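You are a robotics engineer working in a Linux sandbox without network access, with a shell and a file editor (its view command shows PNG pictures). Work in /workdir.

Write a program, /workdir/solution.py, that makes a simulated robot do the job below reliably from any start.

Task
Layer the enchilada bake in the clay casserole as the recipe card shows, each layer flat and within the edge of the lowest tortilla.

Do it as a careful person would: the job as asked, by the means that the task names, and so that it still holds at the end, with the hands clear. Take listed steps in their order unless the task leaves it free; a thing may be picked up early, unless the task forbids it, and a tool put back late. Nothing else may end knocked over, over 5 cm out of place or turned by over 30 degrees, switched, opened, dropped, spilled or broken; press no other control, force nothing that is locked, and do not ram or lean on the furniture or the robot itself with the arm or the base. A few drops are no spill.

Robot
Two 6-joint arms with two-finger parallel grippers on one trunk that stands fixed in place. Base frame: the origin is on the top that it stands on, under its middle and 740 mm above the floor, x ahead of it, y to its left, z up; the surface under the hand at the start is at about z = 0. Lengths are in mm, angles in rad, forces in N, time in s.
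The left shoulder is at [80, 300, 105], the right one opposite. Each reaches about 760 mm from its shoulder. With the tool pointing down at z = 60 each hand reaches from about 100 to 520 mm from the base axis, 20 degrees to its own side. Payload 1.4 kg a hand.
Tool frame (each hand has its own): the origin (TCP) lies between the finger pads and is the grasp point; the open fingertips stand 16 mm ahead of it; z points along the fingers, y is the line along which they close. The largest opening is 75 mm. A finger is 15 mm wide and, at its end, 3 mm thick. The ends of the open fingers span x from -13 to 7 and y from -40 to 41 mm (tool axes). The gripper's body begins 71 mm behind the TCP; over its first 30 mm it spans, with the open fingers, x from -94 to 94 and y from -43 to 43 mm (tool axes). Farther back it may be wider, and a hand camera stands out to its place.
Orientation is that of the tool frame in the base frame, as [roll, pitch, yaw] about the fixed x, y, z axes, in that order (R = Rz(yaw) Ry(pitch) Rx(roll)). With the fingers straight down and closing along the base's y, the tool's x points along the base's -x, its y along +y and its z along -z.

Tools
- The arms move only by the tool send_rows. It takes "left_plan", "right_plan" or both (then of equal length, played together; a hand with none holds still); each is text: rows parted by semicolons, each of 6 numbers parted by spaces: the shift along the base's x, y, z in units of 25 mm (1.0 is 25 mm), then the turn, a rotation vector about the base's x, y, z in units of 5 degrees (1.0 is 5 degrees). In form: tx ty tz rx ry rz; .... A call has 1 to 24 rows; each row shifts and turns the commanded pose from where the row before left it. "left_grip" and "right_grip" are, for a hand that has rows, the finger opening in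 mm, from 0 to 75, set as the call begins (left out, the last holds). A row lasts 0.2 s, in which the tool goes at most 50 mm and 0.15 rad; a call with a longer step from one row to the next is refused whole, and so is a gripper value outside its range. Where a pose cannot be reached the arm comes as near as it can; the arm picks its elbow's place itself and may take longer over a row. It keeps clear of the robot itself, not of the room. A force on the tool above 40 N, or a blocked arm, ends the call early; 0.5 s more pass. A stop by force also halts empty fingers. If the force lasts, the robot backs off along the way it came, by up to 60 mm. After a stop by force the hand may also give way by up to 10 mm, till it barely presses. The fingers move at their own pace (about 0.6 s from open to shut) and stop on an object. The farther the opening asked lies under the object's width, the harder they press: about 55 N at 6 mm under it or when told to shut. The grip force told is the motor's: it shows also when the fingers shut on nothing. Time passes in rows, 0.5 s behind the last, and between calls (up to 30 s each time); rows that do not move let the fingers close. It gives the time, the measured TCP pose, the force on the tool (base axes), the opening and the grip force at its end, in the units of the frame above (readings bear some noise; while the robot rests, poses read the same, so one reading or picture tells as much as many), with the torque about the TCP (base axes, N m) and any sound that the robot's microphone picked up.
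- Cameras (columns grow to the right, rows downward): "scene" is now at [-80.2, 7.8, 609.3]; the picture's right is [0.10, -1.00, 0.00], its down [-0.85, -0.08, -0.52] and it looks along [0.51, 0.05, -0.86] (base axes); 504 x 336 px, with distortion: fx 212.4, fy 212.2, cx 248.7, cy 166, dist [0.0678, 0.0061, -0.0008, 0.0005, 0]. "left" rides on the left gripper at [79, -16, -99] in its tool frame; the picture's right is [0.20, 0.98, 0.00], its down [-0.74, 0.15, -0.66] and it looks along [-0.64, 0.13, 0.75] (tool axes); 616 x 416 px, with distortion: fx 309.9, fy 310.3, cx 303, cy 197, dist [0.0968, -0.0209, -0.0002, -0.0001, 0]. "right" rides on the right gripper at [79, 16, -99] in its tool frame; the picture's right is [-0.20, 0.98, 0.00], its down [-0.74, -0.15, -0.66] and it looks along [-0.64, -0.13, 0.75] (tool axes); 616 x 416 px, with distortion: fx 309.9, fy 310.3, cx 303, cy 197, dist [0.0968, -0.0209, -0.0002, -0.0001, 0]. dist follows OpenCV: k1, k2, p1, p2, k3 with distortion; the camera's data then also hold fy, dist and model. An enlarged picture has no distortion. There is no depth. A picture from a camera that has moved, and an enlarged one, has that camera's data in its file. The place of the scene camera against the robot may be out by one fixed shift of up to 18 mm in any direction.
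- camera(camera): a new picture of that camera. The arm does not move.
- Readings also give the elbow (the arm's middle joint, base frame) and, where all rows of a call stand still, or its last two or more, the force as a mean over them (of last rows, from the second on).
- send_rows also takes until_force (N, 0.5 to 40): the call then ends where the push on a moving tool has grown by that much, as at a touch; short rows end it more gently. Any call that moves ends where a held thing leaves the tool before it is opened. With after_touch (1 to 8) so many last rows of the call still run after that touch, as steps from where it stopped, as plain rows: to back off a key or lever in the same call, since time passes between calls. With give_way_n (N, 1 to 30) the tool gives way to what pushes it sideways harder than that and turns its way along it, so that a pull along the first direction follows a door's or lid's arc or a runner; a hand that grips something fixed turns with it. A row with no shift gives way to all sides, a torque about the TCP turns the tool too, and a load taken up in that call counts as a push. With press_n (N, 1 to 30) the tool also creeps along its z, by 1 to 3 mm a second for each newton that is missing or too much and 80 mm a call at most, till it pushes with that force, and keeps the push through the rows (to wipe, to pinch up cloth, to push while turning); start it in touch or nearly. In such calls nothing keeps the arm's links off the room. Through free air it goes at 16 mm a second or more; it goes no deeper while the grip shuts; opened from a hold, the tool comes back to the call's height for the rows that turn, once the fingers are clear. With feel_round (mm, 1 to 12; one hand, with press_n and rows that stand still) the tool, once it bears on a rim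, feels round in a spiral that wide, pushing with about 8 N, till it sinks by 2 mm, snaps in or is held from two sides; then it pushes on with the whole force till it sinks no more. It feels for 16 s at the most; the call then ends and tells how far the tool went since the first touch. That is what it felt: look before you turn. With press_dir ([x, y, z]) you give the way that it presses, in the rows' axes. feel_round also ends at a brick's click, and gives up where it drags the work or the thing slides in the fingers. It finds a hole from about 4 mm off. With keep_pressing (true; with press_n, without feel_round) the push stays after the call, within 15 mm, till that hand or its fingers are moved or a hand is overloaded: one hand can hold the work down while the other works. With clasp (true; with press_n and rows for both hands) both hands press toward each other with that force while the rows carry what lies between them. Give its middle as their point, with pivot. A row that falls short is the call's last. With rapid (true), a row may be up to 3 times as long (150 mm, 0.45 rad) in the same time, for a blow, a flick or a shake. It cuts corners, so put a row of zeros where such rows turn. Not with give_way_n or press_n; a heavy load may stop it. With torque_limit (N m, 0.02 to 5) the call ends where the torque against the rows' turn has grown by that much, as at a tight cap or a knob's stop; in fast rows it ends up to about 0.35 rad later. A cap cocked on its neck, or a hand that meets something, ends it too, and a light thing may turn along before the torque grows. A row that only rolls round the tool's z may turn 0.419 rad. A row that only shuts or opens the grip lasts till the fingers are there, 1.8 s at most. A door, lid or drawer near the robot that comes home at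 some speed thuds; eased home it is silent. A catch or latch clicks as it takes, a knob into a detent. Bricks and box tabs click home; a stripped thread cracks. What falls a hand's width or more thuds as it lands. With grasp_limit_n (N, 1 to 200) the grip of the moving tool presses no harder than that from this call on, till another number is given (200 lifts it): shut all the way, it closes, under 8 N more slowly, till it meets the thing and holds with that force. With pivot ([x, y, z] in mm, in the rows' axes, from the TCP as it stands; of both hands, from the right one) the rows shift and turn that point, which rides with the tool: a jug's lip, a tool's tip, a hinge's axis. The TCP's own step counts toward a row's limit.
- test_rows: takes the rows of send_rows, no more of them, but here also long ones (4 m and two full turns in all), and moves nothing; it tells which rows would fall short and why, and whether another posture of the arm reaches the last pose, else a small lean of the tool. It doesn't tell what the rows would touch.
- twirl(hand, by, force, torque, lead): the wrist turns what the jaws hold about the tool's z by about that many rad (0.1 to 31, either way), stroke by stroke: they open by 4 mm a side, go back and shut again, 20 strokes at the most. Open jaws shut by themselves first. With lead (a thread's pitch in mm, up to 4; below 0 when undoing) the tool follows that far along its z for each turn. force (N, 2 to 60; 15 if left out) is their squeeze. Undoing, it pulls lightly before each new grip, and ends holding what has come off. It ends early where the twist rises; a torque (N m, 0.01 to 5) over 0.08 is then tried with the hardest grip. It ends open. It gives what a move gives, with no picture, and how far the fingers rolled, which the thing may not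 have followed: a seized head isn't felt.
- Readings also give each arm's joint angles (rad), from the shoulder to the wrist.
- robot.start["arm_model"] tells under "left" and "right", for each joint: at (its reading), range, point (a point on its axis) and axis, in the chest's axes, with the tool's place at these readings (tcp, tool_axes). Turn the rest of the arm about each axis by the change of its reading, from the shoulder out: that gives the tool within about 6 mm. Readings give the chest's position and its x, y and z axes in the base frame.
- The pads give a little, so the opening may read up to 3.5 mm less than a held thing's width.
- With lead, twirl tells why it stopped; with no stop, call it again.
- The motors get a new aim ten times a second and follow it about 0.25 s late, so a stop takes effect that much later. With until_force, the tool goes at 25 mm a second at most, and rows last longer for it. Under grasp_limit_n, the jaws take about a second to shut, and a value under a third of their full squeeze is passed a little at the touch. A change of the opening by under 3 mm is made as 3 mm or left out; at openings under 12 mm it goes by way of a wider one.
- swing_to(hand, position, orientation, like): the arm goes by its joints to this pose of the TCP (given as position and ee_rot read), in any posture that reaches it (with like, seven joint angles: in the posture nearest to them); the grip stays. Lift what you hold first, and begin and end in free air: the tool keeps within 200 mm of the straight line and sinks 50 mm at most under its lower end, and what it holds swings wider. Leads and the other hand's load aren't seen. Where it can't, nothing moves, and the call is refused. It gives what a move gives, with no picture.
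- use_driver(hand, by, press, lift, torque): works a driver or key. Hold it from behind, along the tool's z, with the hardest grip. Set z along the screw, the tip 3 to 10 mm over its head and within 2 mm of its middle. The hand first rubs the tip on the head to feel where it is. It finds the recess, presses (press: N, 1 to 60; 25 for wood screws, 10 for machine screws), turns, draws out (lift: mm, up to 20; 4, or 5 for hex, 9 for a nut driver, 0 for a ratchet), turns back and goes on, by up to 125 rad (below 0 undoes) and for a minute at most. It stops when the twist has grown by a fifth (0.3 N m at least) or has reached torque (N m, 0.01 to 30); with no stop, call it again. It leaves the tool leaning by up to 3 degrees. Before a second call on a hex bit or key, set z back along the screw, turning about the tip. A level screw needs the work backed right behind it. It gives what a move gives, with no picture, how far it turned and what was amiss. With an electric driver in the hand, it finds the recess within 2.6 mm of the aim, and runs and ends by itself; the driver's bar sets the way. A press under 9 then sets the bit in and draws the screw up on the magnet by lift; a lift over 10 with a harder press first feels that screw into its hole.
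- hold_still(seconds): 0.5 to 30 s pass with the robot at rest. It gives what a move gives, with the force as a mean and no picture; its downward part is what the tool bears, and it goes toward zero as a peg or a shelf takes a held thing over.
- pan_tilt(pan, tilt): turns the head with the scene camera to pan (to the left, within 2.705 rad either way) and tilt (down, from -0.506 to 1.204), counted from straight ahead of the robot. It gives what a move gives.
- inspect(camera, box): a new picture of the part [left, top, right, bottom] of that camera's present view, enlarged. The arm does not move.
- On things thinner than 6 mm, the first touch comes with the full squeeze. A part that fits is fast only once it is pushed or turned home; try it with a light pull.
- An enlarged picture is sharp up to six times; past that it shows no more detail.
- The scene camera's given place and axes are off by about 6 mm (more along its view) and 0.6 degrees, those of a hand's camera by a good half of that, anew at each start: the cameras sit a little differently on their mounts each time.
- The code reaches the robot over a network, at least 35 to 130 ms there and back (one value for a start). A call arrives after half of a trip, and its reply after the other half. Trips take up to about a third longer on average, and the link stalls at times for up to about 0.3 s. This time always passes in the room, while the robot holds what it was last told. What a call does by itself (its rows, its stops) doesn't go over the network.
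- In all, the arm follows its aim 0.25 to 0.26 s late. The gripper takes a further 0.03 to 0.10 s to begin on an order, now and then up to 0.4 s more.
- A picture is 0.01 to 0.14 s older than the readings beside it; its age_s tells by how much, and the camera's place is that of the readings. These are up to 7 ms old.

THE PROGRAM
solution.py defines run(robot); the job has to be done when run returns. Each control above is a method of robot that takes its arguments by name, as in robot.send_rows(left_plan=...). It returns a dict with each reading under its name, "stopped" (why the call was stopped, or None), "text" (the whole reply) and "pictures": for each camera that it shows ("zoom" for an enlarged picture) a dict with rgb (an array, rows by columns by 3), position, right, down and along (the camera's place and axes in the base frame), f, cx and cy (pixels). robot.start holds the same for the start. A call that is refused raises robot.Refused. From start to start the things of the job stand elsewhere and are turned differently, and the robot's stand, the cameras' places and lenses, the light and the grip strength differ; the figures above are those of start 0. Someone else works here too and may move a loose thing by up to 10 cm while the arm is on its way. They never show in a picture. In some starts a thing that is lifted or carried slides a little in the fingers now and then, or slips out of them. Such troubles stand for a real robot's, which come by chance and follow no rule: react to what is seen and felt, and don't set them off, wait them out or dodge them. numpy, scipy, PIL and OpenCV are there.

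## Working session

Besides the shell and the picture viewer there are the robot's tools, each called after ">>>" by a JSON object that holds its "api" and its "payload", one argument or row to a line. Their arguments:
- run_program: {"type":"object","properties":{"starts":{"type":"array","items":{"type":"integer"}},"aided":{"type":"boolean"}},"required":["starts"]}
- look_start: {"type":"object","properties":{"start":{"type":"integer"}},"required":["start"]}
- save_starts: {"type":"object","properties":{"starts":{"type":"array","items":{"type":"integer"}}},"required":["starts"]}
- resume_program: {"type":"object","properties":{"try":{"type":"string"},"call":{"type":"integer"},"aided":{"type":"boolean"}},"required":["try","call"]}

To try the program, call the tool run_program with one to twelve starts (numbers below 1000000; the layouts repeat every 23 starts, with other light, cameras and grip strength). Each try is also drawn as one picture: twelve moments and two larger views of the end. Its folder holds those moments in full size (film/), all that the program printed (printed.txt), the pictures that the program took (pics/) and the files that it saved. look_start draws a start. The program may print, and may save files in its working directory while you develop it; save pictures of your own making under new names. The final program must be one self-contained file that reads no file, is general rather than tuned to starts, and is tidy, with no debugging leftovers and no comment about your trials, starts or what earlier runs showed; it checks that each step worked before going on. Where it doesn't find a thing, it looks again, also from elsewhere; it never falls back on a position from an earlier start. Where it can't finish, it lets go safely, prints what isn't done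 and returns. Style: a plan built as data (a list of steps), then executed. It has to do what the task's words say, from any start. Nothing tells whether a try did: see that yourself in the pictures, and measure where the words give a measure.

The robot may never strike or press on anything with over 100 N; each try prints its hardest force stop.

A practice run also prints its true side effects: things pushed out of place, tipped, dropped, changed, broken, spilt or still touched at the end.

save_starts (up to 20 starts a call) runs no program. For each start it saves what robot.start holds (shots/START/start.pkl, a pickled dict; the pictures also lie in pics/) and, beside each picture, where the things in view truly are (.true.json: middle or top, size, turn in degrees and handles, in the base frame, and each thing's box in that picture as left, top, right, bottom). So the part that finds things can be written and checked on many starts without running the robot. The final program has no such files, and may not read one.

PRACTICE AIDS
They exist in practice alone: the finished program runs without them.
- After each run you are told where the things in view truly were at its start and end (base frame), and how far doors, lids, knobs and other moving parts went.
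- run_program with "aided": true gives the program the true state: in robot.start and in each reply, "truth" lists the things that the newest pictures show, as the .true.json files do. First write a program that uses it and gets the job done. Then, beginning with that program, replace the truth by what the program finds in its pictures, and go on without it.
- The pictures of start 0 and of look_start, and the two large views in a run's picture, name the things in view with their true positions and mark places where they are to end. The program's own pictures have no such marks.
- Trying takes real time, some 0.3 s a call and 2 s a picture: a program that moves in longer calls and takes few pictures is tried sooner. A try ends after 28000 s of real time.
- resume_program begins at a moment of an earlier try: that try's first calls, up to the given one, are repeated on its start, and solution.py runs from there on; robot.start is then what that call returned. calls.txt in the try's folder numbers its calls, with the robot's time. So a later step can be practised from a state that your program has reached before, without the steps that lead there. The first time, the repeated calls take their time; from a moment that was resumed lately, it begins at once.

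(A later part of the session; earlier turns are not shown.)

>>> {"api": "run_program", "payload": {
  "starts": [93,94,95,96,97,98,99,100,101,102,114,105],
  "aided": false
}}

```text
start 93: the program ran to its end; ended at 830 s after 470 calls; force stops 0; side effects: none; picture: runs/035_start93/film.png
truly, at the start (base frame, mm): sauced tortilla middle [287.0, 246.0, 19.0], its own corners [[344.0, 208.0, 18.0], [325.0, 303.0, 19.0], [229.0, 284.0, 19.0], [249.0, 188.0, 19.0]], 100% lying open; sauced tortilla middle [253.0, 408.0, 19.0], its own corners [[322.0, 405.0, 19.0], [256.0, 476.0, 19.0], [184.0, 411.0, 19.0], [251.0, 338.0, 19.0]], 100% lying open; sauced tortilla middle [415.0, 357.0, 19.0], its own corners [[477.0, 390.0, 19.0], [382.0, 416.0, 19.0], [356.0, 324.0, 19.0], [449.0, 295.0, 19.0]], 100% lying open; cheese slice middle [222.0, -195.0, 19.0], its own corners [[259.0, -238.0, 19.0], [264.0, -159.0, 19.0], [185.0, -153.0, 19.0], [180.0, -232.0, 19.0]], 100% lying open; cheese slice middle [213.0, -327.0, 19.0], its own corners [[263.0, -351.0, 19.0], [236.0, -277.0, 19.0], [162.0, -303.0, 19.0], [188.0, -378.0, 19.0]], 100% lying open; cheese slice middle [203.0, -459.0, 19.0], its own corners [[260.0, -460.0, 19.0], [204.0, -403.0, 19.0], [148.0, -458.0, 19.0], [202.0, -515.0, 19.0]], 100% lying open; mushroom slice middle [490.0, -79.0, 5.0], turned 143.0 degrees; mushroom slice middle [406.0, -265.0, 13.0], turned -119.0 degrees; mushroom slice middle [527.0, -517.0, 5.0], turned 32.0 degrees; onion slice middle [444.0, -200.0, 13.0], turned 30.0 degrees; onion slice middle [634.0, -253.0, 5.0], turned 106.0 degrees; onion slice middle [410.0, -401.0, 13.0], turned -137.0 degrees; jalapeno ring middle [651.0, -343.0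, 5.0], turned -22.0 degrees; jalapeno ring middle [563.0, -321.0, 11.0], turned 77.0 degrees; clay casserole middle [284.0, 20.0, 22.0], turned -93.0 degrees; square slatted rack middle [343.0, 342.0, 9.0], turned -78.0 degrees
truly, at the end (base frame, mm): sauced tortilla middle [285.0, 17.0, 33.0], its own corners [[327.0, 71.0, 29.0], [231.0, 59.0, 35.0], [243.0, -37.0, 30.0], [340.0, -23.0, 26.0]], 100% lying open; sauced tortilla middle [282.0, 20.0, 8.0], its own corners [[294.0, -48.0, 8.0], [349.0, 32.0, 8.0], [270.0, 87.0, 12.0], [213.0, 8.0, 8.0]], 100% lying open; sauced tortilla middle [282.0, 19.0, 19.0], its own corners [[341.0, -18.0, 16.0], [317.0, 75.0, 11.0], [226.0, 55.0, 14.0], [245.0, -40.0, 18.0]], 100% lying open; cheese slice middle [282.0, 29.0, 38.0], its own corners [[231.0, 7.0, 37.0], [303.0, -22.0, 39.0], [334.0, 51.0, 37.0], [260.0, 81.0, 38.0]], 100% lying open; jalapeno ring middle [269.0, 55.0, 45.0], turned 50.0 degrees; jalapeno ring middle [314.0, 21.0, 45.0], turned -166.0 degrees; jalapeno ring middle [265.0, -3.0, 45.0], turned 129.0 degrees; clay casserole middle [284.0, 20.0, 22.0], turned -93.0 degrees; long slatted rack middle [211.0, -327.0, 9.0], turned -94.0 degrees; square slatted rack middle [342.0, 335.0, 9.0], turned -79.0 degrees; filling board middle [472.0, -318.0, 4.0], turned -90.0 degrees
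layer 9, jalapeno ring 2 of 3: the jalapeno ring has been moved
The bake is layered.

start 94: the program ran to its end; ended at 769 s after 447 calls; force stops 0; side effects: none; picture: runs/035_start94/film.png
truly, at the start (base frame, mm): sauced tortilla middle [237.0, 381.0, 19.0], its own corners [[286.0, 332.0, 18.0], [286.0, 429.0, 19.0], [188.0, 430.0, 19.0], [189.0, 332.0, 19.0]], 100% lying open; sauced tortilla middle [237.0, 547.0, 19.0], its own corners [[304.0, 530.0, 19.0], [254.0, 613.0, 19.0], [170.0, 564.0, 19.0], [221.0, 479.0, 19.0]], 100% lying open; sauced tortilla middle [385.0, 464.0, 19.0], its own corners [[452.0, 484.0, 19.0], [366.0, 529.0, 19.0], [320.0, 444.0, 19.0], [406.0, 397.0, 19.0]], 100% lying open; cheese slice middle [248.0, -117.0, 19.0], its own corners [[291.0, -153.0, 19.0], [284.0, -75.0, 19.0], [205.0, -81.0, 19.0], [212.0, -160.0, 19.0]], 100% lying open; cheese slice middle [270.0, -380.0, 19.0], its own corners [[327.0, -372.0, 19.0], [263.0, -326.0, 19.0], [216.0, -388.0, 19.0], [278.0, -436.0, 19.0]], 100% lying open; mushroom slice middle [424.0, -320.0, 13.0], turned -73.0 degrees; mushroom slice middle [463.0, 76.0, 5.0], turned -72.0 degrees; mushroom slice middle [682.0, -308.0, 5.0], turned -97.0 degrees; onion slice middle [569.0, -408.0, 5.0], turned -52.0 degrees; onion slice middle [477.0, -427.0, 5.0], turned -39.0 degrees; onion slice middle [477.0, -123.0, 13.0], turned -175.0 degrees; jalapeno ring middle [620.0, -206.0, 5.0], turned 156.0 degrees; jalapeno ring middle [489.0, -54.0, 5.0], turned 111.0 degrees; jalapeno ring middle [697.0, -238.0, 5.0], turned -71.0 degrees; clay casserole middle [305.0, 124.0, 22.0], turned 8.0 degrees; filling board middle [471.0, -219.0, 4.0], turned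 -90.0 degrees
truly, at the end (base frame, mm): sauced tortilla middle [299.0, 119.0, 8.0], its own corners [[299.0, 188.0, 8.0], [231.0, 119.0, 8.0], [299.0, 50.0, 8.0], [369.0, 119.0, 8.0]], 100% lying open; sauced tortilla middle [295.0, 113.0, 33.0], its own corners [[334.0, 59.0, 24.0], [350.0, 152.0, 35.0], [254.0, 168.0, 34.0], [239.0, 72.0, 31.0]], 100% lying open; sauced tortilla middle [303.0, 122.0, 19.0], its own corners [[363.0, 95.0, 10.0], [329.0, 182.0, 9.0], [241.0, 149.0, 16.0], [275.0, 58.0, 19.0]], 100% lying open; cheese slice middle [302.0, 124.0, 38.0], its own corners [[349.0, 155.0, 37.0], [272.0, 171.0, 38.0], [255.0, 93.0, 38.0], [333.0, 77.0, 38.0]], 100% lying open; cheese slice middle [299.0, 120.0, 24.0], its own corners [[273.0, 171.0, 24.0], [250.0, 95.0, 23.0], [324.0, 71.0, 25.0], [349.0, 145.0, 23.0]], 100% lying open; jalapeno ring middle [332.0, 118.0, 45.0], turned -159.0 degrees; jalapeno ring middle [283.0, 93.0, 45.0], turned 165.0 degrees; jalapeno ring middle [283.0, 149.0, 45.0], turned -38.0 degrees; clay casserole middle [305.0, 124.0, 22.0], turned 8.0 degrees; square slatted rack middle [316.0, 465.0, 9.0], turned -91.0 degrees; long slatted rack middle [259.0, -249.0, 9.0], turned -85.0 degrees; filling board middle [471.0, -219.0, 4.0], turned -90.0 degrees
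The bake is layered.

start 95: the program ran to its end; ended at 929 s after 557 calls; force stops 0; side effects: bake mushroom broken; picture: runs/035_start95/film.png
truly, at the start (base frame, mm): sauced tortilla middle [245.0, 19.0, 19.0], its own corners [[301.0, -21.0, 18.0], [284.0, 75.0, 19.0], [188.0, 59.0, 19.0], [205.0, -38.0, 19.0]], 100% lying open; sauced tortilla middle [217.0, 182.0, 19.0], its own corners [[285.0, 177.0, 19.0], [222.0, 250.0, 19.0], [148.0, 187.0, 19.0], [212.0, 113.0, 19.0]], 100% lying open; sauced tortilla middle [377.0, 125.0, 19.0], its own corners [[439.0, 157.0, 19.0], [346.0, 186.0, 19.0], [316.0, 95.0, 19.0], [408.0, 63.0, 19.0]], 100% lying open; cheese slice middle [155.0, -436.0, 19.0], its own corners [[185.0, -483.0, 19.0], [202.0, -406.0, 19.0], [125.0, -389.0, 19.0], [108.0, -467.0, 19.0]], 100% lying open; cheese slice middle [127.0, -565.0, 19.0], its own corners [[174.0, -596.0, 19.0], [157.0, -519.0, 19.0], [80.0, -534.0, 19.0], [96.0, -613.0, 19.0]], 100% lying open; cheese slice middle [99.0, -694.0, 19.0], its own corners [[155.0, -703.0, 19.0], [108.0, -640.0, 19.0], [45.0, -685.0, 19.0], [90.0, -750.0, 19.0]], 100% lying open; mushroom slice middle [422.0, -748.0, 5.0], turned -170.0 degrees; mushroom slice middle [611.0, -557.0, 5.0], turned -108.0 degrees; mushroom slice middle [487.0, -560.0, 13.0], turned -158.0 degrees; onion slice middle [467.0, -618.0, 13.0], turned -9.0 degrees; onion slice middle [304.0, -752.0, 5.0], turned -101.0 degrees; onion slice middle [362.0, -583.0, 13.0], turned -33.0 degrees; jalapeno ring middle [423.0, -372.0, 5.0], turned 113.0 degrees; jalapeno ring middle [609.0, -460.0, 5.0], turned -85.0 degrees; jalapeno ring middle [496.0, -675.0, 13.0], turned -140.0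 degrees; clay casserole middle [252.0, -216.0, 22.0], turned -92.0 degrees
truly, at the end (base frame, mm): sauced tortilla middle [250.0, -225.0, 8.0], its own corners [[312.0, -255.0, 8.0], [280.0, -163.0, 8.0], [187.0, -195.0, 8.0], [220.0, -287.0, 8.0]], 100% lying open; sauced tortilla middle [254.0, -223.0, 19.0], its own corners [[237.0, -288.0, 11.0], [320.0, -240.0, 17.0], [272.0, -156.0, 20.0], [188.0, -206.0, 14.0]], 100% lying open; sauced tortilla middle [250.0, -227.0, 33.0], its own corners [[283.0, -288.0, 31.0], [308.0, -195.0, 30.0], [218.0, -168.0, 27.0], [189.0, -260.0, 30.0]], 100% lying open; cheese slice middle [252.0, -220.0, 38.0], its own corners [[294.0, -184.0, 34.0], [216.0, -179.0, 34.0], [210.0, -258.0, 38.0], [290.0, -262.0, 38.0]], 100% lying open; jalapeno ring middle [256.0, -191.0, 45.0], turned 108.0 degrees; jalapeno ring middle [225.0, -236.0, 45.0], turned -46.0 degrees; jalapeno ring middle [281.0, -243.0, 45.0], turned -128.0 degrees; clay casserole middle [252.0, -216.0, 22.0], turned -92.0 degrees; long slatted rack middle [127.0, -569.0, 9.0], turned -102.0 degrees; filling board middle [421.0, -569.0, 4.0], turned -90.0 degrees; square slatted rack middle [305.0, 117.0, 9.0], turned -81.0 degrees
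layer 1, tortilla 1 of 1: there is no room to take the tortilla
layer 3, mushroom slice 1 of 3: stopped in row 3 (right hand): the held thing left the tool; the commanded pose is now the measured one
layer 9, jalapeno ring 2 of 3: the fingers missed the jalapeno ring
The bake is layered.

start 96: the program ran to its end; ended at 795 s after 456 calls; force stops 0; side effects: none; picture: runs/035_start96/film.png
truly, at the start (base frame, mm): sauced tortilla middle [292.0, 360.0, 19.0], its own corners [[347.0, 319.0, 18.0], [333.0, 415.0, 19.0], [236.0, 402.0, 19.0], [250.0, 305.0, 19.0]], 100% lying open; sauced tortilla middle [269.0, 525.0, 19.0], its own corners [[337.0, 517.0, 19.0], [276.0, 592.0, 19.0], [200.0, 532.0, 19.0], [261.0, 455.0, 19.0]], 100% lying open; sauced tortilla middle [427.0, 463.0, 19.0], its own corners [[490.0, 493.0, 19.0], [398.0, 525.0, 19.0], [365.0, 434.0, 19.0], [456.0, 400.0, 19.0]], 100% lying open; cheese slice middle [237.0, -86.0, 19.0], its own corners [[275.0, -127.0, 19.0], [278.0, -48.0, 19.0], [199.0, -44.0, 19.0], [196.0, -124.0, 19.0]], 100% lying open; cheese slice middle [231.0, -218.0, 19.0], its own corners [[283.0, -240.0, 19.0], [253.0, -167.0, 19.0], [180.0, -195.0, 19.0], [209.0, -270.0, 19.0]], 100% lying open; cheese slice middle [226.0, -350.0, 19.0], its own corners [[283.0, -349.0, 19.0], [225.0, -294.0, 19.0], [171.0, -350.0, 19.0], [226.0, -406.0, 19.0]], 100% lying open; mushroom slice middle [402.0, -103.0, 13.0], turned -39.0 degrees; mushroom slice middle [420.0, 67.0, 5.0], turned -170.0 degrees; mushroom slice middle [429.0, -192.0, 13.0], turned 125.0 degrees; onion slice middle [544.0, -323.0, 13.0], turned -137.0 degrees; onion slice middle [399.0, -2.0, 5.0], turned -20.0 degrees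; onion slice middle [612.0, -166.0, 5.0], turned -122.0 degrees; jalapeno ring middle [613.0, -111.0, 5.0], turned 179.0 degrees; jalapeno ring middle [416.0, -402.0, 5.0], turned -12.0 degrees; jalapeno ring middle [546.0, -383.0, 5.0], turned -127.0 degrees; clay casserole middle [276.0, 140.0, 22.0], turned -91.0 degrees
truly, at the end (base frame, mm): sauced tortilla middle [276.0, 139.0, 8.0], its own corners [[279.0, 70.0, 8.0], [345.0, 142.0, 8.0], [273.0, 208.0, 8.0], [207.0, 136.0, 8.0]], 100% lying open; sauced tortilla middle [274.0, 137.0, 19.0], its own corners [[316.0, 86.0, 10.0], [326.0, 180.0, 15.0], [229.0, 190.0, 22.0], [221.0, 93.0, 14.0]], 100% lying open; sauced tortilla middle [275.0, 138.0, 33.0], its own corners [[340.0, 119.0, 24.0], [296.0, 202.0, 30.0], [212.0, 158.0, 30.0], [255.0, 72.0, 33.0]], 100% lying open; cheese slice middle [276.0, 140.0, 38.0], its own corners [[242.0, 94.0, 41.0], [320.0, 107.0, 35.0], [309.0, 184.0, 36.0], [230.0, 174.0, 38.0]], 100% lying open; jalapeno ring middle [310.0, 145.0, 45.0], turned -171.0 degrees; jalapeno ring middle [261.0, 110.0, 45.0], turned 59.0 degrees; jalapeno ring middle [258.0, 164.0, 45.0], turned -50.0 degrees; clay casserole middle [276.0, 140.0, 22.0], turned -91.0 degrees; square slatted rack middle [355.0, 453.0, 9.0], turned -82.0 degrees; long slatted rack middle [232.0, -218.0, 9.0], turned -93.0 degrees; filling board middle [470.0, -218.0, 4.0], turned -90.0 degrees
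The bake is layered.

start 97: the program ran to its end; ended at 753 s after 432 calls; force stops 0; side effects: none; picture: runs/035_start97/film.png
truly, at the start (base frame, mm): sauced tortilla middle [233.0, 364.0, 19.0], its own corners [[275.0, 310.0, 18.0], [288.0, 407.0, 19.0], [191.0, 419.0, 19.0], [179.0, 322.0, 19.0]], 100% lying open; sauced tortilla middle [254.0, 529.0, 19.0], its own corners [[318.0, 504.0, 19.0], [279.0, 593.0, 19.0], [189.0, 554.0, 19.0], [229.0, 464.0, 19.0]], 100% lying open; sauced tortilla middle [391.0, 428.0, 19.0], its own corners [[459.0, 440.0, 19.0], [379.0, 495.0, 19.0], [324.0, 417.0, 19.0], [402.0, 359.0, 19.0]], 100% lying open; cheese slice middle [223.0, -76.0, 19.0], its own corners [[267.0, -109.0, 19.0], [256.0, -31.0, 19.0], [178.0, -42.0, 19.0], [189.0, -121.0, 19.0]], 100% lying open; cheese slice middle [241.0, -207.0, 19.0], its own corners [[295.0, -219.0, 19.0], [253.0, -153.0, 19.0], [186.0, -194.0, 19.0], [228.0, -262.0, 19.0]], 100% lying open; cheese slice middle [260.0, -337.0, 19.0], its own corners [[315.0, -326.0, 19.0], [249.0, -283.0, 19.0], [205.0, -348.0, 19.0], [270.0, -393.0, 19.0]], 100% lying open; mushroom slice middle [456.0, -140.0, 13.0], turned 132.0 degrees; mushroom slice middle [541.0, -303.0, 13.0], turned 151.0 degrees; mushroom slice middle [621.0, -233.0, 5.0], turned 110.0 degrees; onion slice middle [397.0, -317.0, 13.0], turned 38.0 degrees; onion slice middle [391.0, -48.0, 5.0], turned -44.0 degrees; onion slice middle [488.0, -414.0, 5.0], turned -14.0 degrees; jalapeno ring middle [495.0, -15.0, 5.0], turned -86.0 degrees; jalapeno ring middle [480.0, -68.0, 5.0], turned -84.0 degrees; jalapeno ring middle [454.0, -341.0, 13.0], turned -58.0 degrees; clay casserole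 middle [298.0, 135.0, 22.0], turned -95.0 degrees
truly, at the end (base frame, mm): sauced tortilla middle [293.0, 126.0, 8.0], its own corners [[292.0, 195.0, 8.0], [225.0, 124.0, 8.0], [295.0, 57.0, 8.0], [363.0, 128.0, 8.0]], 100% lying open; sauced tortilla middle [291.0, 118.0, 33.0], its own corners [[332.0, 66.0, 24.0], [344.0, 160.0, 36.0], [248.0, 171.0, 37.0], [237.0, 76.0, 25.0]], 100% lying open; sauced tortilla middle [296.0, 127.0, 19.0], its own corners [[305.0, 59.0, 12.0], [363.0, 136.0, 20.0], [287.0, 194.0, 19.0], [229.0, 117.0, 10.0]], 100% lying open; cheese slice middle [295.0, 123.0, 23.0], its own corners [[276.0, 71.0, 24.0], [347.0, 104.0, 23.0], [314.0, 176.0, 22.0], [242.0, 142.0, 22.0]], 100% lying open; cheese slice middle [295.0, 123.0, 38.0], its own corners [[257.0, 81.0, 39.0], [336.0, 85.0, 36.0], [332.0, 163.0, 38.0], [253.0, 161.0, 38.0]], 100% lying open; onion slice middle [276.0, 157.0, 30.0], turned -158.0 degrees; jalapeno ring middle [277.0, 155.0, 45.0], turned -56.0 degrees; jalapeno ring middle [327.0, 127.0, 45.0], turned -35.0 degrees; jalapeno ring middle [277.0, 100.0, 45.0], turned 85.0 degrees; clay casserole middle [298.0, 135.0, 22.0], turned -95.0 degrees; square slatted rack middle [319.0, 438.0, 9.0], turned -97.0 degrees; long slatted rack middle [240.0, -205.0, 9.0], turned -82.0 degrees; filling board middle [471.0, -219.0, 4.0], turned -90.0 degrees
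The bake is layered.

start 98: the program ran to its end; ended at 716 s after 427 calls; force stops 0; side effects: none; picture: runs/035_start98/film.png
truly, at the start (base frame, mm): sauced tortilla middle [272.0, 386.0, 19.0], its own corners [[323.0, 340.0, 18.0], [317.0, 437.0, 19.0], [219.0, 431.0, 19.0], [226.0, 334.0, 19.0]], 100% lying open; sauced tortilla middle [261.0, 551.0, 19.0], its own corners [[328.0, 539.0, 19.0], [273.0, 618.0, 19.0], [192.0, 564.0, 19.0], [248.0, 483.0, 19.0]], 100% lying open; sauced tortilla middle [414.0, 478.0, 19.0], its own corners [[479.0, 503.0, 19.0], [390.0, 542.0, 19.0], [350.0, 454.0, 19.0], [439.0, 413.0, 19.0]], 100% lying open; cheese slice middle [219.0, -84.0, 19.0], its own corners [[265.0, -116.0, 19.0], [251.0, -38.0, 19.0], [173.0, -51.0, 19.0], [187.0, -130.0, 19.0]], 100% lying open; cheese slice middle [242.0, -214.0, 19.0], its own corners [[297.0, -224.0, 19.0], [252.0, -159.0, 19.0], [187.0, -203.0, 19.0], [231.0, -269.0, 19.0]], 100% lying open; cheese slice middle [265.0, -344.0, 19.0], its own corners [[320.0, -331.0, 19.0], [252.0, -290.0, 19.0], [211.0, -356.0, 19.0], [278.0, -399.0, 19.0]], 100% lying open; mushroom slice middle [407.0, -307.0, 13.0], turned -113.0 degrees; mushroom slice middle [517.0, -404.0, 5.0], turned -180.0 degrees; onion slice middle [621.0, -225.0, 5.0], turned 169.0 degrees; onion slice middle [431.0, -211.0, 13.0], turned -7.0 degrees; onion slice middle [540.0, -144.0, 13.0], turned 98.0 degrees; jalapeno ring middle [586.0, -404.0, 5.0], turned -101.0 degrees; clay casserole middle [292.0, 139.0, 22.0], turned -86.0 degrees; filling board middle [472.0, -227.0, 4.0], turned -90.0 degrees; long slatted rack middle [242.0, -214.0, 9.0], turned -80.0 degrees;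 square slatted rack middle [340.0, 473.0, 9.0], turned -86.0 degrees
truly, at the end (base frame, mm): sauced tortilla middle [285.0, 130.0, 19.0], its own corners [[292.0, 68.0, 11.0], [352.0, 139.0, 21.0], [275.0, 198.0, 20.0], [218.0, 120.0, 8.0]], 100% lying open; sauced tortilla middle [290.0, 133.0, 33.0], its own corners [[354.0, 112.0, 24.0], [311.0, 196.0, 30.0], [226.0, 154.0, 31.0], [268.0, 67.0, 32.0]], 100% lying open; cheese slice middle [289.0, 133.0, 38.0], its own corners [[270.0, 81.0, 39.0], [341.0, 114.0, 36.0], [309.0, 186.0, 36.0], [236.0, 152.0, 36.0]], 100% lying open; clay casserole middle [292.0, 139.0, 22.0], turned -86.0 degrees; square slatted rack middle [341.0, 473.0, 9.0], turned -86.0 degrees; long slatted rack middle [242.0, -215.0, 9.0], turned -80.0 degrees; filling board middle [472.0, -227.0, 4.0], turned -90.0 degrees
The bake is layered.

start 99: the program ran to its end; ended at 819 s after 472 calls; force stops 0; side effects: none; picture: runs/035_start99/film.png
truly, at the start (base frame, mm): sauced tortilla middle [287.0, 370.0, 19.0], its own corners [[333.0, 320.0, 18.0], [337.0, 417.0, 19.0], [240.0, 421.0, 19.0], [236.0, 323.0, 19.0]], 100% lying open; sauced tortilla middle [294.0, 536.0, 19.0], its own corners [[360.0, 517.0, 19.0], [313.0, 602.0, 19.0], [227.0, 556.0, 19.0], [274.0, 469.0, 19.0]], 100% lying open; sauced tortilla middle [438.0, 447.0, 19.0], its own corners [[506.0, 465.0, 19.0], [421.0, 513.0, 19.0], [372.0, 430.0, 19.0], [456.0, 379.0, 19.0]], 100% lying open; cheese slice middle [277.0, -101.0, 19.0], its own corners [[308.0, -147.0, 19.0], [322.0, -69.0, 19.0], [245.0, -55.0, 19.0], [230.0, -133.0, 19.0]], 100% lying open; cheese slice middle [230.0, -361.0, 19.0], its own corners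 [[286.0, -368.0, 19.0], [237.0, -306.0, 19.0], [175.0, -354.0, 19.0], [223.0, -417.0, 19.0]], 100% lying open; mushroom slice middle [409.0, -328.0, 13.0], turned 93.0 degrees; mushroom slice middle [473.0, -11.0, 5.0], turned -142.0 degrees; mushroom slice middle [486.0, -230.0, 13.0], turned -35.0 degrees; onion slice middle [467.0, 117.0, 5.0], turned -111.0 degrees; onion slice middle [554.0, -164.0, 13.0], turned 167.0 degrees; onion slice middle [695.0, -259.0, 5.0], turned 71.0 degrees; jalapeno ring middle [477.0, -389.0, 5.0], turned 115.0 degrees; jalapeno ring middle [635.0, -268.0, 5.0], turned 15.0 degrees; clay casserole middle [279.0, 139.0, 22.0], turned 177.0 degrees; filling board middle [471.0, -219.0, 4.0], turned -90.0 degrees; square slatted rack middle [364.0, 450.0, 9.0], turned -92.0 degrees
truly, at the end (base frame, mm): sauced tortilla middle [277.0, 137.0, 8.0], its own corners [[281.0, 69.0, 8.0], [346.0, 141.0, 8.0], [273.0, 206.0, 8.0], [209.0, 134.0, 8.0]], 100% lying open; sauced tortilla middle [277.0, 136.0, 19.0], its own corners [[321.0, 86.0, 10.0], [328.0, 180.0, 18.0], [232.0, 188.0, 22.0], [225.0, 91.0, 17.0]], 100% lying open; sauced tortilla middle [279.0, 141.0, 34.0], its own corners [[346.0, 123.0, 33.0], [296.0, 206.0, 30.0], [214.0, 159.0, 30.0], [261.0, 74.0, 34.0]], 100% lying open; cheese slice middle [278.0, 139.0, 38.0], its own corners [[244.0, 94.0, 40.0], [322.0, 106.0, 37.0], [311.0, 183.0, 37.0], [232.0, 173.0, 38.0]], 100% lying open; jalapeno ring middle [264.0, 111.0, 45.0], turned 179.0 degrees; jalapeno ring middle [310.0, 140.0, 45.0], turned 65.0 degrees; jalapeno ring middle [260.0, 168.0, 45.0], turned -17.0 degrees; clay casserole middle [279.0, 139.0, 22.0], turned 177.0 degrees; long slatted rack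 middle [253.0, -230.0, 9.0], turned -100.0 degrees; square slatted rack middle [365.0, 450.0, 9.0], turned -92.0 degrees; filling board middle [471.0, -219.0, 4.0], turned -90.0 degrees
The bake is layered.

start 100: the program ran to its end; ended at 926 s after 537 calls; force stops 0; side effects: none; picture: runs/035_start100/film.png
truly, at the start (base frame, mm): sauced tortilla middle [271.0, 275.0, 19.0], its own corners [[316.0, 224.0, 18.0], [323.0, 321.0, 19.0], [225.0, 328.0, 19.0], [219.0, 230.0, 19.0]], 100% lying open; sauced tortilla middle [282.0, 441.0, 19.0], its own corners [[348.0, 420.0, 19.0], [303.0, 506.0, 19.0], [216.0, 462.0, 19.0], [261.0, 375.0, 19.0]], 100% lying open; sauced tortilla middle [424.0, 348.0, 19.0], its own corners [[492.0, 364.0, 19.0], [409.0, 414.0, 19.0], [358.0, 333.0, 19.0], [440.0, 280.0, 19.0]], 100% lying open; cheese slice middle [278.0, -163.0, 19.0], its own corners [[314.0, -205.0, 19.0], [320.0, -127.0, 19.0], [241.0, -121.0, 19.0], [235.0, -200.0, 19.0]], 100% lying open; cheese slice middle [268.0, -295.0, 19.0], its own corners [[319.0, -318.0, 19.0], [292.0, -245.0, 19.0], [217.0, -271.0, 19.0], [244.0, -346.0, 19.0]], 100% lying open; cheese slice middle [259.0, -426.0, 19.0], its own corners [[316.0, -427.0, 19.0], [260.0, -371.0, 19.0], [204.0, -425.0, 19.0], [258.0, -483.0, 19.0]], 100% lying open; mushroom slice middle [416.0, -196.0, 12.0], turned 31.0 degrees; mushroom slice middle [421.0, -133.0, 5.0], turned 75.0 degrees; mushroom slice middle [579.0, -499.0, 5.0], turned 47.0 degrees; onion slice middle [635.0, -268.0, 5.0], turned -114.0 degrees; onion slice middle [417.0, -419.0, 13.0], turned 112.0 degrees; onion slice middle [564.0, -304.0, 11.0], turned -142.0 degrees; jalapeno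 ring middle [494.0, -301.0, 13.0], turned -13.0 degrees; jalapeno ring middle [453.0, -500.0, 5.0], turned -6.0 degrees; clay casserole middle [343.0, 31.0, 22.0], turned -91.0 degrees; square slatted rack middle [350.0, 353.0, 9.0], turned -94.0 degrees
truly, at the end (base frame, mm): sauced tortilla middle [340.0, 26.0, 8.0], its own corners [[327.0, 93.0, 8.0], [273.0, 13.0, 8.0], [353.0, -42.0, 8.0], [408.0, 39.0, 8.0]], 100% lying open; sauced tortilla middle [342.0, 25.0, 33.0], its own corners [[381.0, -27.0, 19.0], [396.0, 65.0, 31.0], [301.0, 80.0, 35.0], [287.0, -17.0, 31.0]], 100% lying open; sauced tortilla middle [340.0, 27.0, 19.0], its own corners [[404.0, -3.0, 20.0], [368.0, 87.0, 12.0], [280.0, 55.0, 14.0], [311.0, -36.0, 19.0]], 100% lying open; cheese slice middle [346.0, 27.0, 38.0], its own corners [[399.0, 44.0, 37.0], [329.0, 80.0, 39.0], [292.0, 10.0, 38.0], [363.0, -27.0, 33.0]], 100% lying open; clay casserole middle [343.0, 31.0, 22.0], turned -91.0 degrees; long slatted rack middle [271.0, -294.0, 9.0], turned -94.0 degrees; square slatted rack middle [351.0, 353.0, 9.0], turned -94.0 degrees; filling board middle [472.0, -320.0, 4.0], turned -90.0 degrees
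layer 3, mushroom slice 2 of 3: stopped in row 4 (right hand): the held thing left the tool; the commanded pose is now the measured one
layer 3, mushroom slice 2 of 3: the mushroom slice has been moved
layer 6, onion slice 2 of 3: stopped in row 4 (right hand): the held thing left the tool; the commanded pose is now the measured one
The bake is layered.

start 101: the program ran to its end; ended at 1019 s after 600 calls; force stops 1, the hardest at 40 N; side effects: none; picture: runs/035_start101/film.png
truly, at the start (base frame, mm): sauced tortilla middle [276.0, 382.0, 19.0], its own corners [[326.0, 334.0, 18.0], [324.0, 431.0, 19.0], [226.0, 430.0, 19.0], [228.0, 332.0, 19.0]], 100% lying open; sauced tortilla middle [273.0, 548.0, 19.0], its own corners [[339.0, 533.0, 19.0], [288.0, 614.0, 19.0], [205.0, 563.0, 19.0], [257.0, 480.0, 19.0]], 100% lying open; sauced tortilla middle [422.0, 468.0, 19.0], its own corners [[489.0, 490.0, 19.0], [401.0, 533.0, 19.0], [358.0, 447.0, 19.0], [444.0, 401.0, 19.0]], 100% lying open; cheese slice middle [293.0, -78.0, 19.0], its own corners [[333.0, -117.0, 19.0], [331.0, -38.0, 19.0], [252.0, -39.0, 19.0], [254.0, -119.0, 19.0]], 100% lying open; cheese slice middle [295.0, -210.0, 19.0], its own corners [[348.0, -229.0, 19.0], [314.0, -158.0, 19.0], [242.0, -191.0, 19.0], [276.0, -264.0, 19.0]], 100% lying open; cheese slice middle [298.0, -342.0, 19.0], its own corners [[354.0, -338.0, 19.0], [294.0, -287.0, 19.0], [243.0, -346.0, 19.0], [302.0, -399.0, 19.0]], 100% lying open; mushroom slice middle [694.0, -117.0, 5.0], turned 120.0 degrees; mushroom slice middle [491.0, -308.0, 13.0], turned 123.0 degrees; mushroom slice middle [526.0, -138.0, 13.0], turned 141.0 degrees; onion slice middle [481.0, -400.0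, 5.0], turned -124.0 degrees; onion slice middle [468.0, 43.0, 5.0], turned 27.0 degrees; onion slice middle [629.0, -289.0, 5.0], turned 53.0 degrees; jalapeno ring middle [422.0, -425.0, 5.0], turned -76.0 degrees; jalapeno ring middle [446.0, -42.0, 5.0], turned 36.0 degrees; jalapeno ring middle [530.0, -208.0, 13.0], turned 36.0 degrees; clay casserole middle [310.0, 129.0, 22.0], turned -92.0 degrees
truly, at the end (base frame, mm): sauced tortilla middle [314.0, 128.0, 8.0], its own corners [[319.0, 60.0, 8.0], [382.0, 134.0, 8.0], [308.0, 197.0, 8.0], [245.0, 123.0, 9.0]], 100% lying open; sauced tortilla middle [315.0, 125.0, 19.0], its own corners [[363.0, 78.0, 10.0], [362.0, 172.0, 13.0], [266.0, 173.0, 21.0], [266.0, 76.0, 17.0]], 100% lying open; sauced tortilla middle [318.0, 128.0, 33.0], its own corners [[386.0, 112.0, 30.0], [333.0, 191.0, 20.0], [253.0, 144.0, 32.0], [302.0, 60.0, 32.0]], 100% lying open; cheese slice middle [316.0, 128.0, 37.0], its own corners [[332.0, 182.0, 31.0], [263.0, 145.0, 37.0], [299.0, 76.0, 39.0], [370.0, 112.0, 38.0]], 100% lying open; jalapeno ring middle [296.0, 102.0, 45.0], turned 75.0 degrees; jalapeno ring middle [294.0, 157.0, 45.0], turned 67.0 degrees; jalapeno ring middle [348.0, 132.0, 45.0], turned 68.0 degrees; clay casserole middle [310.0, 129.0, 22.0], turned -92.0 degrees; square slatted rack middle [349.0, 466.0, 9.0], turned -89.0 degrees; long slatted rack middle [299.0, -210.0, 9.0], turned -88.0 degrees; filling board middle [471.0, -219.0, 4.0], turned -90.0 degrees
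layer 3, mushroom slice 2 of 3: stopped in row 3 (right hand): the held thing left the tool; the commanded pose is now the measured one
layer 3, mushroom slice 2 of 3: stopped in row 5 (right hand): the held thing left the tool; the commanded pose is now the measured one
layer 3, mushroom slice 3 of 3: the fingers missed the mushroom slice
layer 3, mushroom slice 3 of 3: stopped in row 1 (right hand): the force on the tool passed its limit at 40 N (the readings are from after the stop); the commanded pose is now the measured one
The bake is layered.

start 102: the program ran to its end; ended at 830 s after 467 calls; force stops 0; side effects: none; picture: runs/035_start102/film.png
truly, at the start (base frame, mm): sauced tortilla middle [223.0, 244.0, 19.0], its own corners [[276.0, 199.0, 18.0], [268.0, 296.0, 19.0], [171.0, 289.0, 19.0], [179.0, 191.0, 19.0]], 100% lying open; sauced tortilla middle [210.0, 409.0, 19.0], its own corners [[278.0, 398.0, 19.0], [221.0, 476.0, 19.0], [141.0, 420.0, 19.0], [199.0, 340.0, 19.0]], 100% lying open; sauced tortilla middle [364.0, 339.0, 19.0], its own corners [[429.0, 364.0, 19.0], [339.0, 402.0, 19.0], [301.0, 313.0, 19.0], [390.0, 274.0, 19.0]], 100% lying open; cheese slice middle [221.0, -192.0, 19.0], its own corners [[257.0, -235.0, 19.0], [263.0, -156.0, 19.0], [184.0, -149.0, 19.0], [178.0, -229.0, 19.0]], 100% lying open; cheese slice middle [210.0, -324.0, 19.0], its own corners [[260.0, -348.0, 19.0], [234.0, -274.0, 19.0], [159.0, -299.0, 19.0], [185.0, -375.0, 19.0]], 100% lying open; cheese slice middle [199.0, -455.0, 19.0], its own corners [[256.0, -457.0, 19.0], [201.0, -400.0, 19.0], [144.0, -454.0, 19.0], [198.0, -512.0, 19.0]], 100% lying open; mushroom slice middle [460.0, 33.0, 5.0], turned -78.0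 degrees; mushroom slice middle [433.0, -246.0, 13.0], turned -25.0 degrees; mushroom slice middle [646.0, -469.0, 5.0], turned 59.0 degrees; onion slice middle [487.0, -177.0, 5.0], turned -114.0 degrees; onion slice middle [558.0, -387.0, 13.0], turned -61.0 degrees; onion slice middle [604.0, -317.0, 5.0], turned 140.0 degrees; jalapeno ring middle [464.0, -31.0, 5.0], turned -62.0 degrees; jalapeno ring middle [434.0, -135.0, 5.0], turned -100.0 degrees; jalapeno ring middle [434.0, -502.0, 5.0], turned 90.0 degrees; clay casserole middle [300.0, 29.0, 22.0], turned -92.0 degrees
truly, at the end (base frame, mm): sauced tortilla middle [301.0, 33.0, 8.0], its own corners [[306.0, 101.0, 8.0], [233.0, 38.0, 8.0], [296.0, -36.0, 8.0], [370.0, 28.0, 8.0]], 100% lying open; sauced tortilla middle [300.0, 27.0, 34.0], its own corners [[236.0, 49.0, 33.0], [278.0, -37.0, 30.0], [366.0, 4.0, 32.0], [323.0, 93.0, 34.0]], 100% lying open; sauced tortilla middle [301.0, 34.0, 19.0], its own corners [[367.0, 13.0, 20.0], [321.0, 98.0, 12.0], [237.0, 56.0, 14.0], [279.0, -32.0, 19.0]], 100% lying open; cheese slice middle [301.0, 32.0, 24.0], its own corners [[248.0, 17.0, 23.0], [317.0, -21.0, 22.0], [356.0, 48.0, 23.0], [286.0, 86.0, 24.0]], 100% lying open; cheese slice middle [300.0, 37.0, 38.0], its own corners [[251.0, 11.0, 38.0], [326.0, -12.0, 37.0], [350.0, 63.0, 37.0], [274.0, 87.0, 39.0]], 100% lying open; jalapeno ring middle [289.0, 64.0, 45.0], turned 9.0 degrees; jalapeno ring middle [336.0, 30.0, 44.0], turned -64.0 degrees; jalapeno ring middle [282.0, 10.0, 45.0], turned -125.0 degrees; clay casserole middle [300.0, 29.0, 22.0], turned -92.0 degrees; long slatted rack middle [209.0, -324.0, 9.0], turned -95.0 degrees; square slatted rack middle [290.0, 334.0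, 9.0], turned -85.0 degrees; filling board middle [471.0, -319.0, 4.0], turned -90.0 degrees
layer 9, jalapeno ring 1 of 3: the jalapeno ring has been moved
The bake is layered.

start 114: the program ran to its end; ended at 792 s after 447 calls; force stops 0; side effects: none; picture: runs/035_start114/film.png
truly, at the start (base frame, mm): sauced tortilla middle [243.0, 331.0, 19.0], its own corners [[295.0, 287.0, 18.0], [288.0, 383.0, 19.0], [191.0, 377.0, 19.0], [198.0, 279.0, 19.0]], 100% lying open; sauced tortilla middle [231.0, 497.0, 19.0], its own corners [[299.0, 485.0, 19.0], [243.0, 564.0, 19.0], [163.0, 509.0, 19.0], [219.0, 428.0, 19.0]], 100% lying open; sauced tortilla middle [385.0, 425.0, 19.0], its own corners [[450.0, 450.0, 19.0], [360.0, 488.0, 19.0], [322.0, 400.0, 19.0], [410.0, 360.0, 19.0]], 100% lying open; cheese slice middle [255.0, -78.0, 19.0], its own corners [[288.0, -124.0, 19.0], [300.0, -46.0, 19.0], [222.0, -33.0, 19.0], [210.0, -111.0, 19.0]], 100% lying open; cheese slice middle [234.0, -209.0, 19.0], its own corners [[282.0, -237.0, 19.0], [262.0, -161.0, 19.0], [186.0, -181.0, 19.0], [206.0, -258.0, 19.0]], 100% lying open; cheese slice middle [213.0, -339.0, 19.0], its own corners [[270.0, -345.0, 19.0], [219.0, -284.0, 19.0], [159.0, -333.0, 19.0], [207.0, -396.0, 19.0]], 100% lying open; mushroom slice middle [529.0, -398.0, 5.0], turned -121.0 degrees; mushroom slice middle [401.0, -321.0, 13.0], turned 30.0 degrees; mushroom slice middle [447.0, 57.0, 5.0], turned -92.0 degrees; onion slice middle [480.0, -176.0, 13.0], turned 49.0 degrees; onion slice middle [637.0, -159.0, 5.0], turned -179.0 degrees; onion slice middle [408.0, -113.0, 13.0], turned -101.0 degrees; jalapeno ring middle [461.0, -285.0, 13.0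], turned -124.0 degrees; jalapeno ring middle [525.0, -279.0, 13.0], turned -113.0 degrees; jalapeno ring middle [636.0, -245.0, 5.0], turned 33.0 degrees; clay casserole middle [295.0, 127.0, 22.0], turned -89.0 degrees
truly, at the end (base frame, mm): sauced tortilla middle [290.0, 122.0, 8.0], its own corners [[282.0, 191.0, 8.0], [221.0, 115.0, 8.0], [298.0, 54.0, 8.0], [358.0, 131.0, 8.0]], 100% lying open; sauced tortilla middle [288.0, 119.0, 33.0], its own corners [[328.0, 67.0, 22.0], [342.0, 160.0, 35.0], [246.0, 174.0, 35.0], [233.0, 78.0, 28.0]], 100% lying open; sauced tortilla middle [291.0, 125.0, 19.0], its own corners [[334.0, 72.0, 10.0], [344.0, 166.0, 14.0], [249.0, 178.0, 21.0], [237.0, 81.0, 16.0]], 100% lying open; cheese slice middle [288.0, 133.0, 38.0], its own corners [[257.0, 85.0, 40.0], [334.0, 103.0, 39.0], [317.0, 179.0, 35.0], [240.0, 163.0, 37.0]], 100% lying open; jalapeno ring middle [322.0, 128.0, 45.0], turned -77.0 degrees; jalapeno ring middle [274.0, 101.0, 45.0], turned -9.0 degrees; jalapeno ring middle [273.0, 157.0, 44.0], turned 105.0 degrees; clay casserole middle [295.0, 127.0, 22.0], turned -89.0 degrees; square slatted rack middle [312.0, 420.0, 9.0], turned -86.0 degrees; long slatted rack middle [237.0, -208.0, 9.0], turned -100.0 degrees; filling board middle [471.0, -219.0, 4.0], turned -90.0 degrees
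layer 9, jalapeno ring 1 of 3: the jalapeno ring has been moved
The bake is layered.

start 105: the program ran to its end; ended at 882 s after 482 calls; force stops 0; side effects: none; picture: runs/035_start105/film.png
truly, at the start (base frame, mm): sauced tortilla middle [218.0, 320.0, 19.0], its own corners [[266.0, 271.0, 18.0], [267.0, 368.0, 19.0], [170.0, 370.0, 19.0], [169.0, 272.0, 19.0]], 100% lying open; sauced tortilla middle [220.0, 486.0, 19.0], its own corners [[287.0, 469.0, 19.0], [238.0, 552.0, 19.0], [153.0, 504.0, 19.0], [203.0, 419.0, 19.0]], 100% lying open; sauced tortilla middle [367.0, 401.0, 19.0], its own corners [[435.0, 421.0, 19.0], [348.0, 466.0, 19.0], [302.0, 382.0, 19.0], [387.0, 334.0, 19.0]], 100% lying open; cheese slice middle [265.0, -87.0, 19.0], its own corners [[301.0, -130.0, 19.0], [308.0, -52.0, 19.0], [229.0, -44.0, 19.0], [222.0, -123.0, 19.0]], 100% lying open; cheese slice middle [253.0, -219.0, 19.0], its own corners [[303.0, -243.0, 19.0], [277.0, -169.0, 19.0], [203.0, -194.0, 19.0], [228.0, -270.0, 19.0]], 100% lying open; cheese slice middle [241.0, -350.0, 19.0], its own corners [[298.0, -353.0, 19.0], [243.0, -295.0, 19.0], [186.0, -348.0, 19.0], [239.0, -407.0, 19.0]], 100% lying open; mushroom slice middle [448.0, -404.0, 5.0], turned -105.0 degrees; mushroom slice middle [414.0, -147.0, 13.0], turned 170.0 degrees; mushroom slice middle [637.0, -171.0, 5.0], turned 121.0 degrees; onion slice middle [576.0, -398.0, 5.0], turned 33.0 degrees; onion slice middle [450.0, -275.0, 13.0], turned 152.0 degrees; jalapeno ring middle [505.0, -223.0, 13.0], turned 14.0 degrees; jalapeno ring middle [677.0, -282.0, 5.0], turned 18.0 degrees; jalapeno ring middle [529.0, -337.0, 13.0], turned -104.0 degrees; clay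 casserole middle [318.0, 118.0, 22.0], turned -90.0 degrees; filling board middle [471.0, -219.0, 4.0], turned -90.0 degrees
truly, at the end (base frame, mm): sauced tortilla middle [309.0, 109.0, 8.0], its own corners [[303.0, 177.0, 8.0], [241.0, 103.0, 8.0], [315.0, 40.0, 8.0], [378.0, 115.0, 8.0]], 100% lying open; sauced tortilla middle [311.0, 105.0, 33.0], its own corners [[251.0, 136.0, 34.0], [279.0, 45.0, 33.0], [370.0, 74.0, 22.0], [343.0, 166.0, 32.0]], 100% lying open; sauced tortilla middle [311.0, 111.0, 19.0], its own corners [[285.0, 46.0, 18.0], [374.0, 86.0, 17.0], [336.0, 173.0, 14.0], [247.0, 137.0, 15.0]], 100% lying open; cheese slice middle [302.0, 112.0, 23.0], its own corners [[277.0, 62.0, 24.0], [352.0, 86.0, 24.0], [328.0, 162.0, 22.0], [252.0, 137.0, 21.0]], 100% lying open; cheese slice middle [307.0, 113.0, 38.0], its own corners [[277.0, 65.0, 40.0], [354.0, 84.0, 38.0], [336.0, 160.0, 36.0], [259.0, 143.0, 37.0]], 100% lying open; onion slice middle [293.0, 142.0, 30.0], turned -145.0 degrees; jalapeno ring middle [292.0, 85.0, 45.0], turned 65.0 degrees; jalapeno ring middle [295.0, 144.0, 45.0], turned 88.0 degrees; jalapeno ring middle [341.0, 112.0, 45.0], turned -40.0 degrees; clay casserole middle [318.0, 118.0, 22.0], turned -90.0 degrees; square slatted rack middle [293.0, 404.0, 9.0], turned -91.0 degrees; long slatted rack middle [253.0, -219.0, 9.0], turned -95.0 degrees; filling board middle [471.0, -219.0, 4.0], turned -90.0 degrees
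layer 9, jalapeno ring 3 of 3: the fingers missed the jalapeno ring
layer 9, jalapeno ring 3 of 3: the fingers missed the jalapeno ring
The bake is layered.
```

```bash
cd /workdir && cat dev/lastpics.py && python dev/lastpics.py 035 && ls runs/035_start98 runs/035_start95 | head -40
```

```text
"""Montage of the last picture of each try of a run, cropped to the dish."""
import sys,glob,numpy as np,cv2
from PIL import Image,ImageDraw
tiles=[]
for d in sorted(glob.glob(f'/workdir/runs/{sys.argv[1]}_start*')):
    f=sorted(glob.glob(d+'/pics/*.png'),key=lambda p:int(p.split('/')[-1].split('_')[0]))[-1]
    im=Image.open(f).convert('RGB'); a=np.asarray(im).astype(float)
    red=((a[...,0]>2.0*a[...,1])&(a[...,0]>70)).astype(np.float32)
    b=cv2.GaussianBlur(red,(0,0),60); y,x=np.unravel_index(b.argmax(),b.shape)
    ys,xs=np.nonzero(red*(np.hypot(*np.meshgrid(np.arange(616)-x,np.arange(416)-y))<220)); 
    if len(xs): x,y=(np.percentile(xs,2)+np.percentile(xs,98))/2,(np.percentile(ys,2)+np.percentile(ys,98))/2
    t=im.crop((int(x-150),int(y-140),int(x+150),int(y+140))); ImageDraw.Draw(t).text((3,3),d.split('_')[-1],fill=(255,255,255)); tiles.append(t)
W=4; M=Image.new('RGB',(300*W,280*((len(tiles)+W-1)//W)))
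for i,t in enumerate(tiles): M.paste(t,(300*(i%W),280*(i//W)))
M.save('/workdir/tmp/z1.png')
runs/035_start95:
calls.txt
film
film.png
pics
printed.txt
solution.py

runs/035_start98:
calls.txt
film
film.png
pics
printed.txt
solution.py
```

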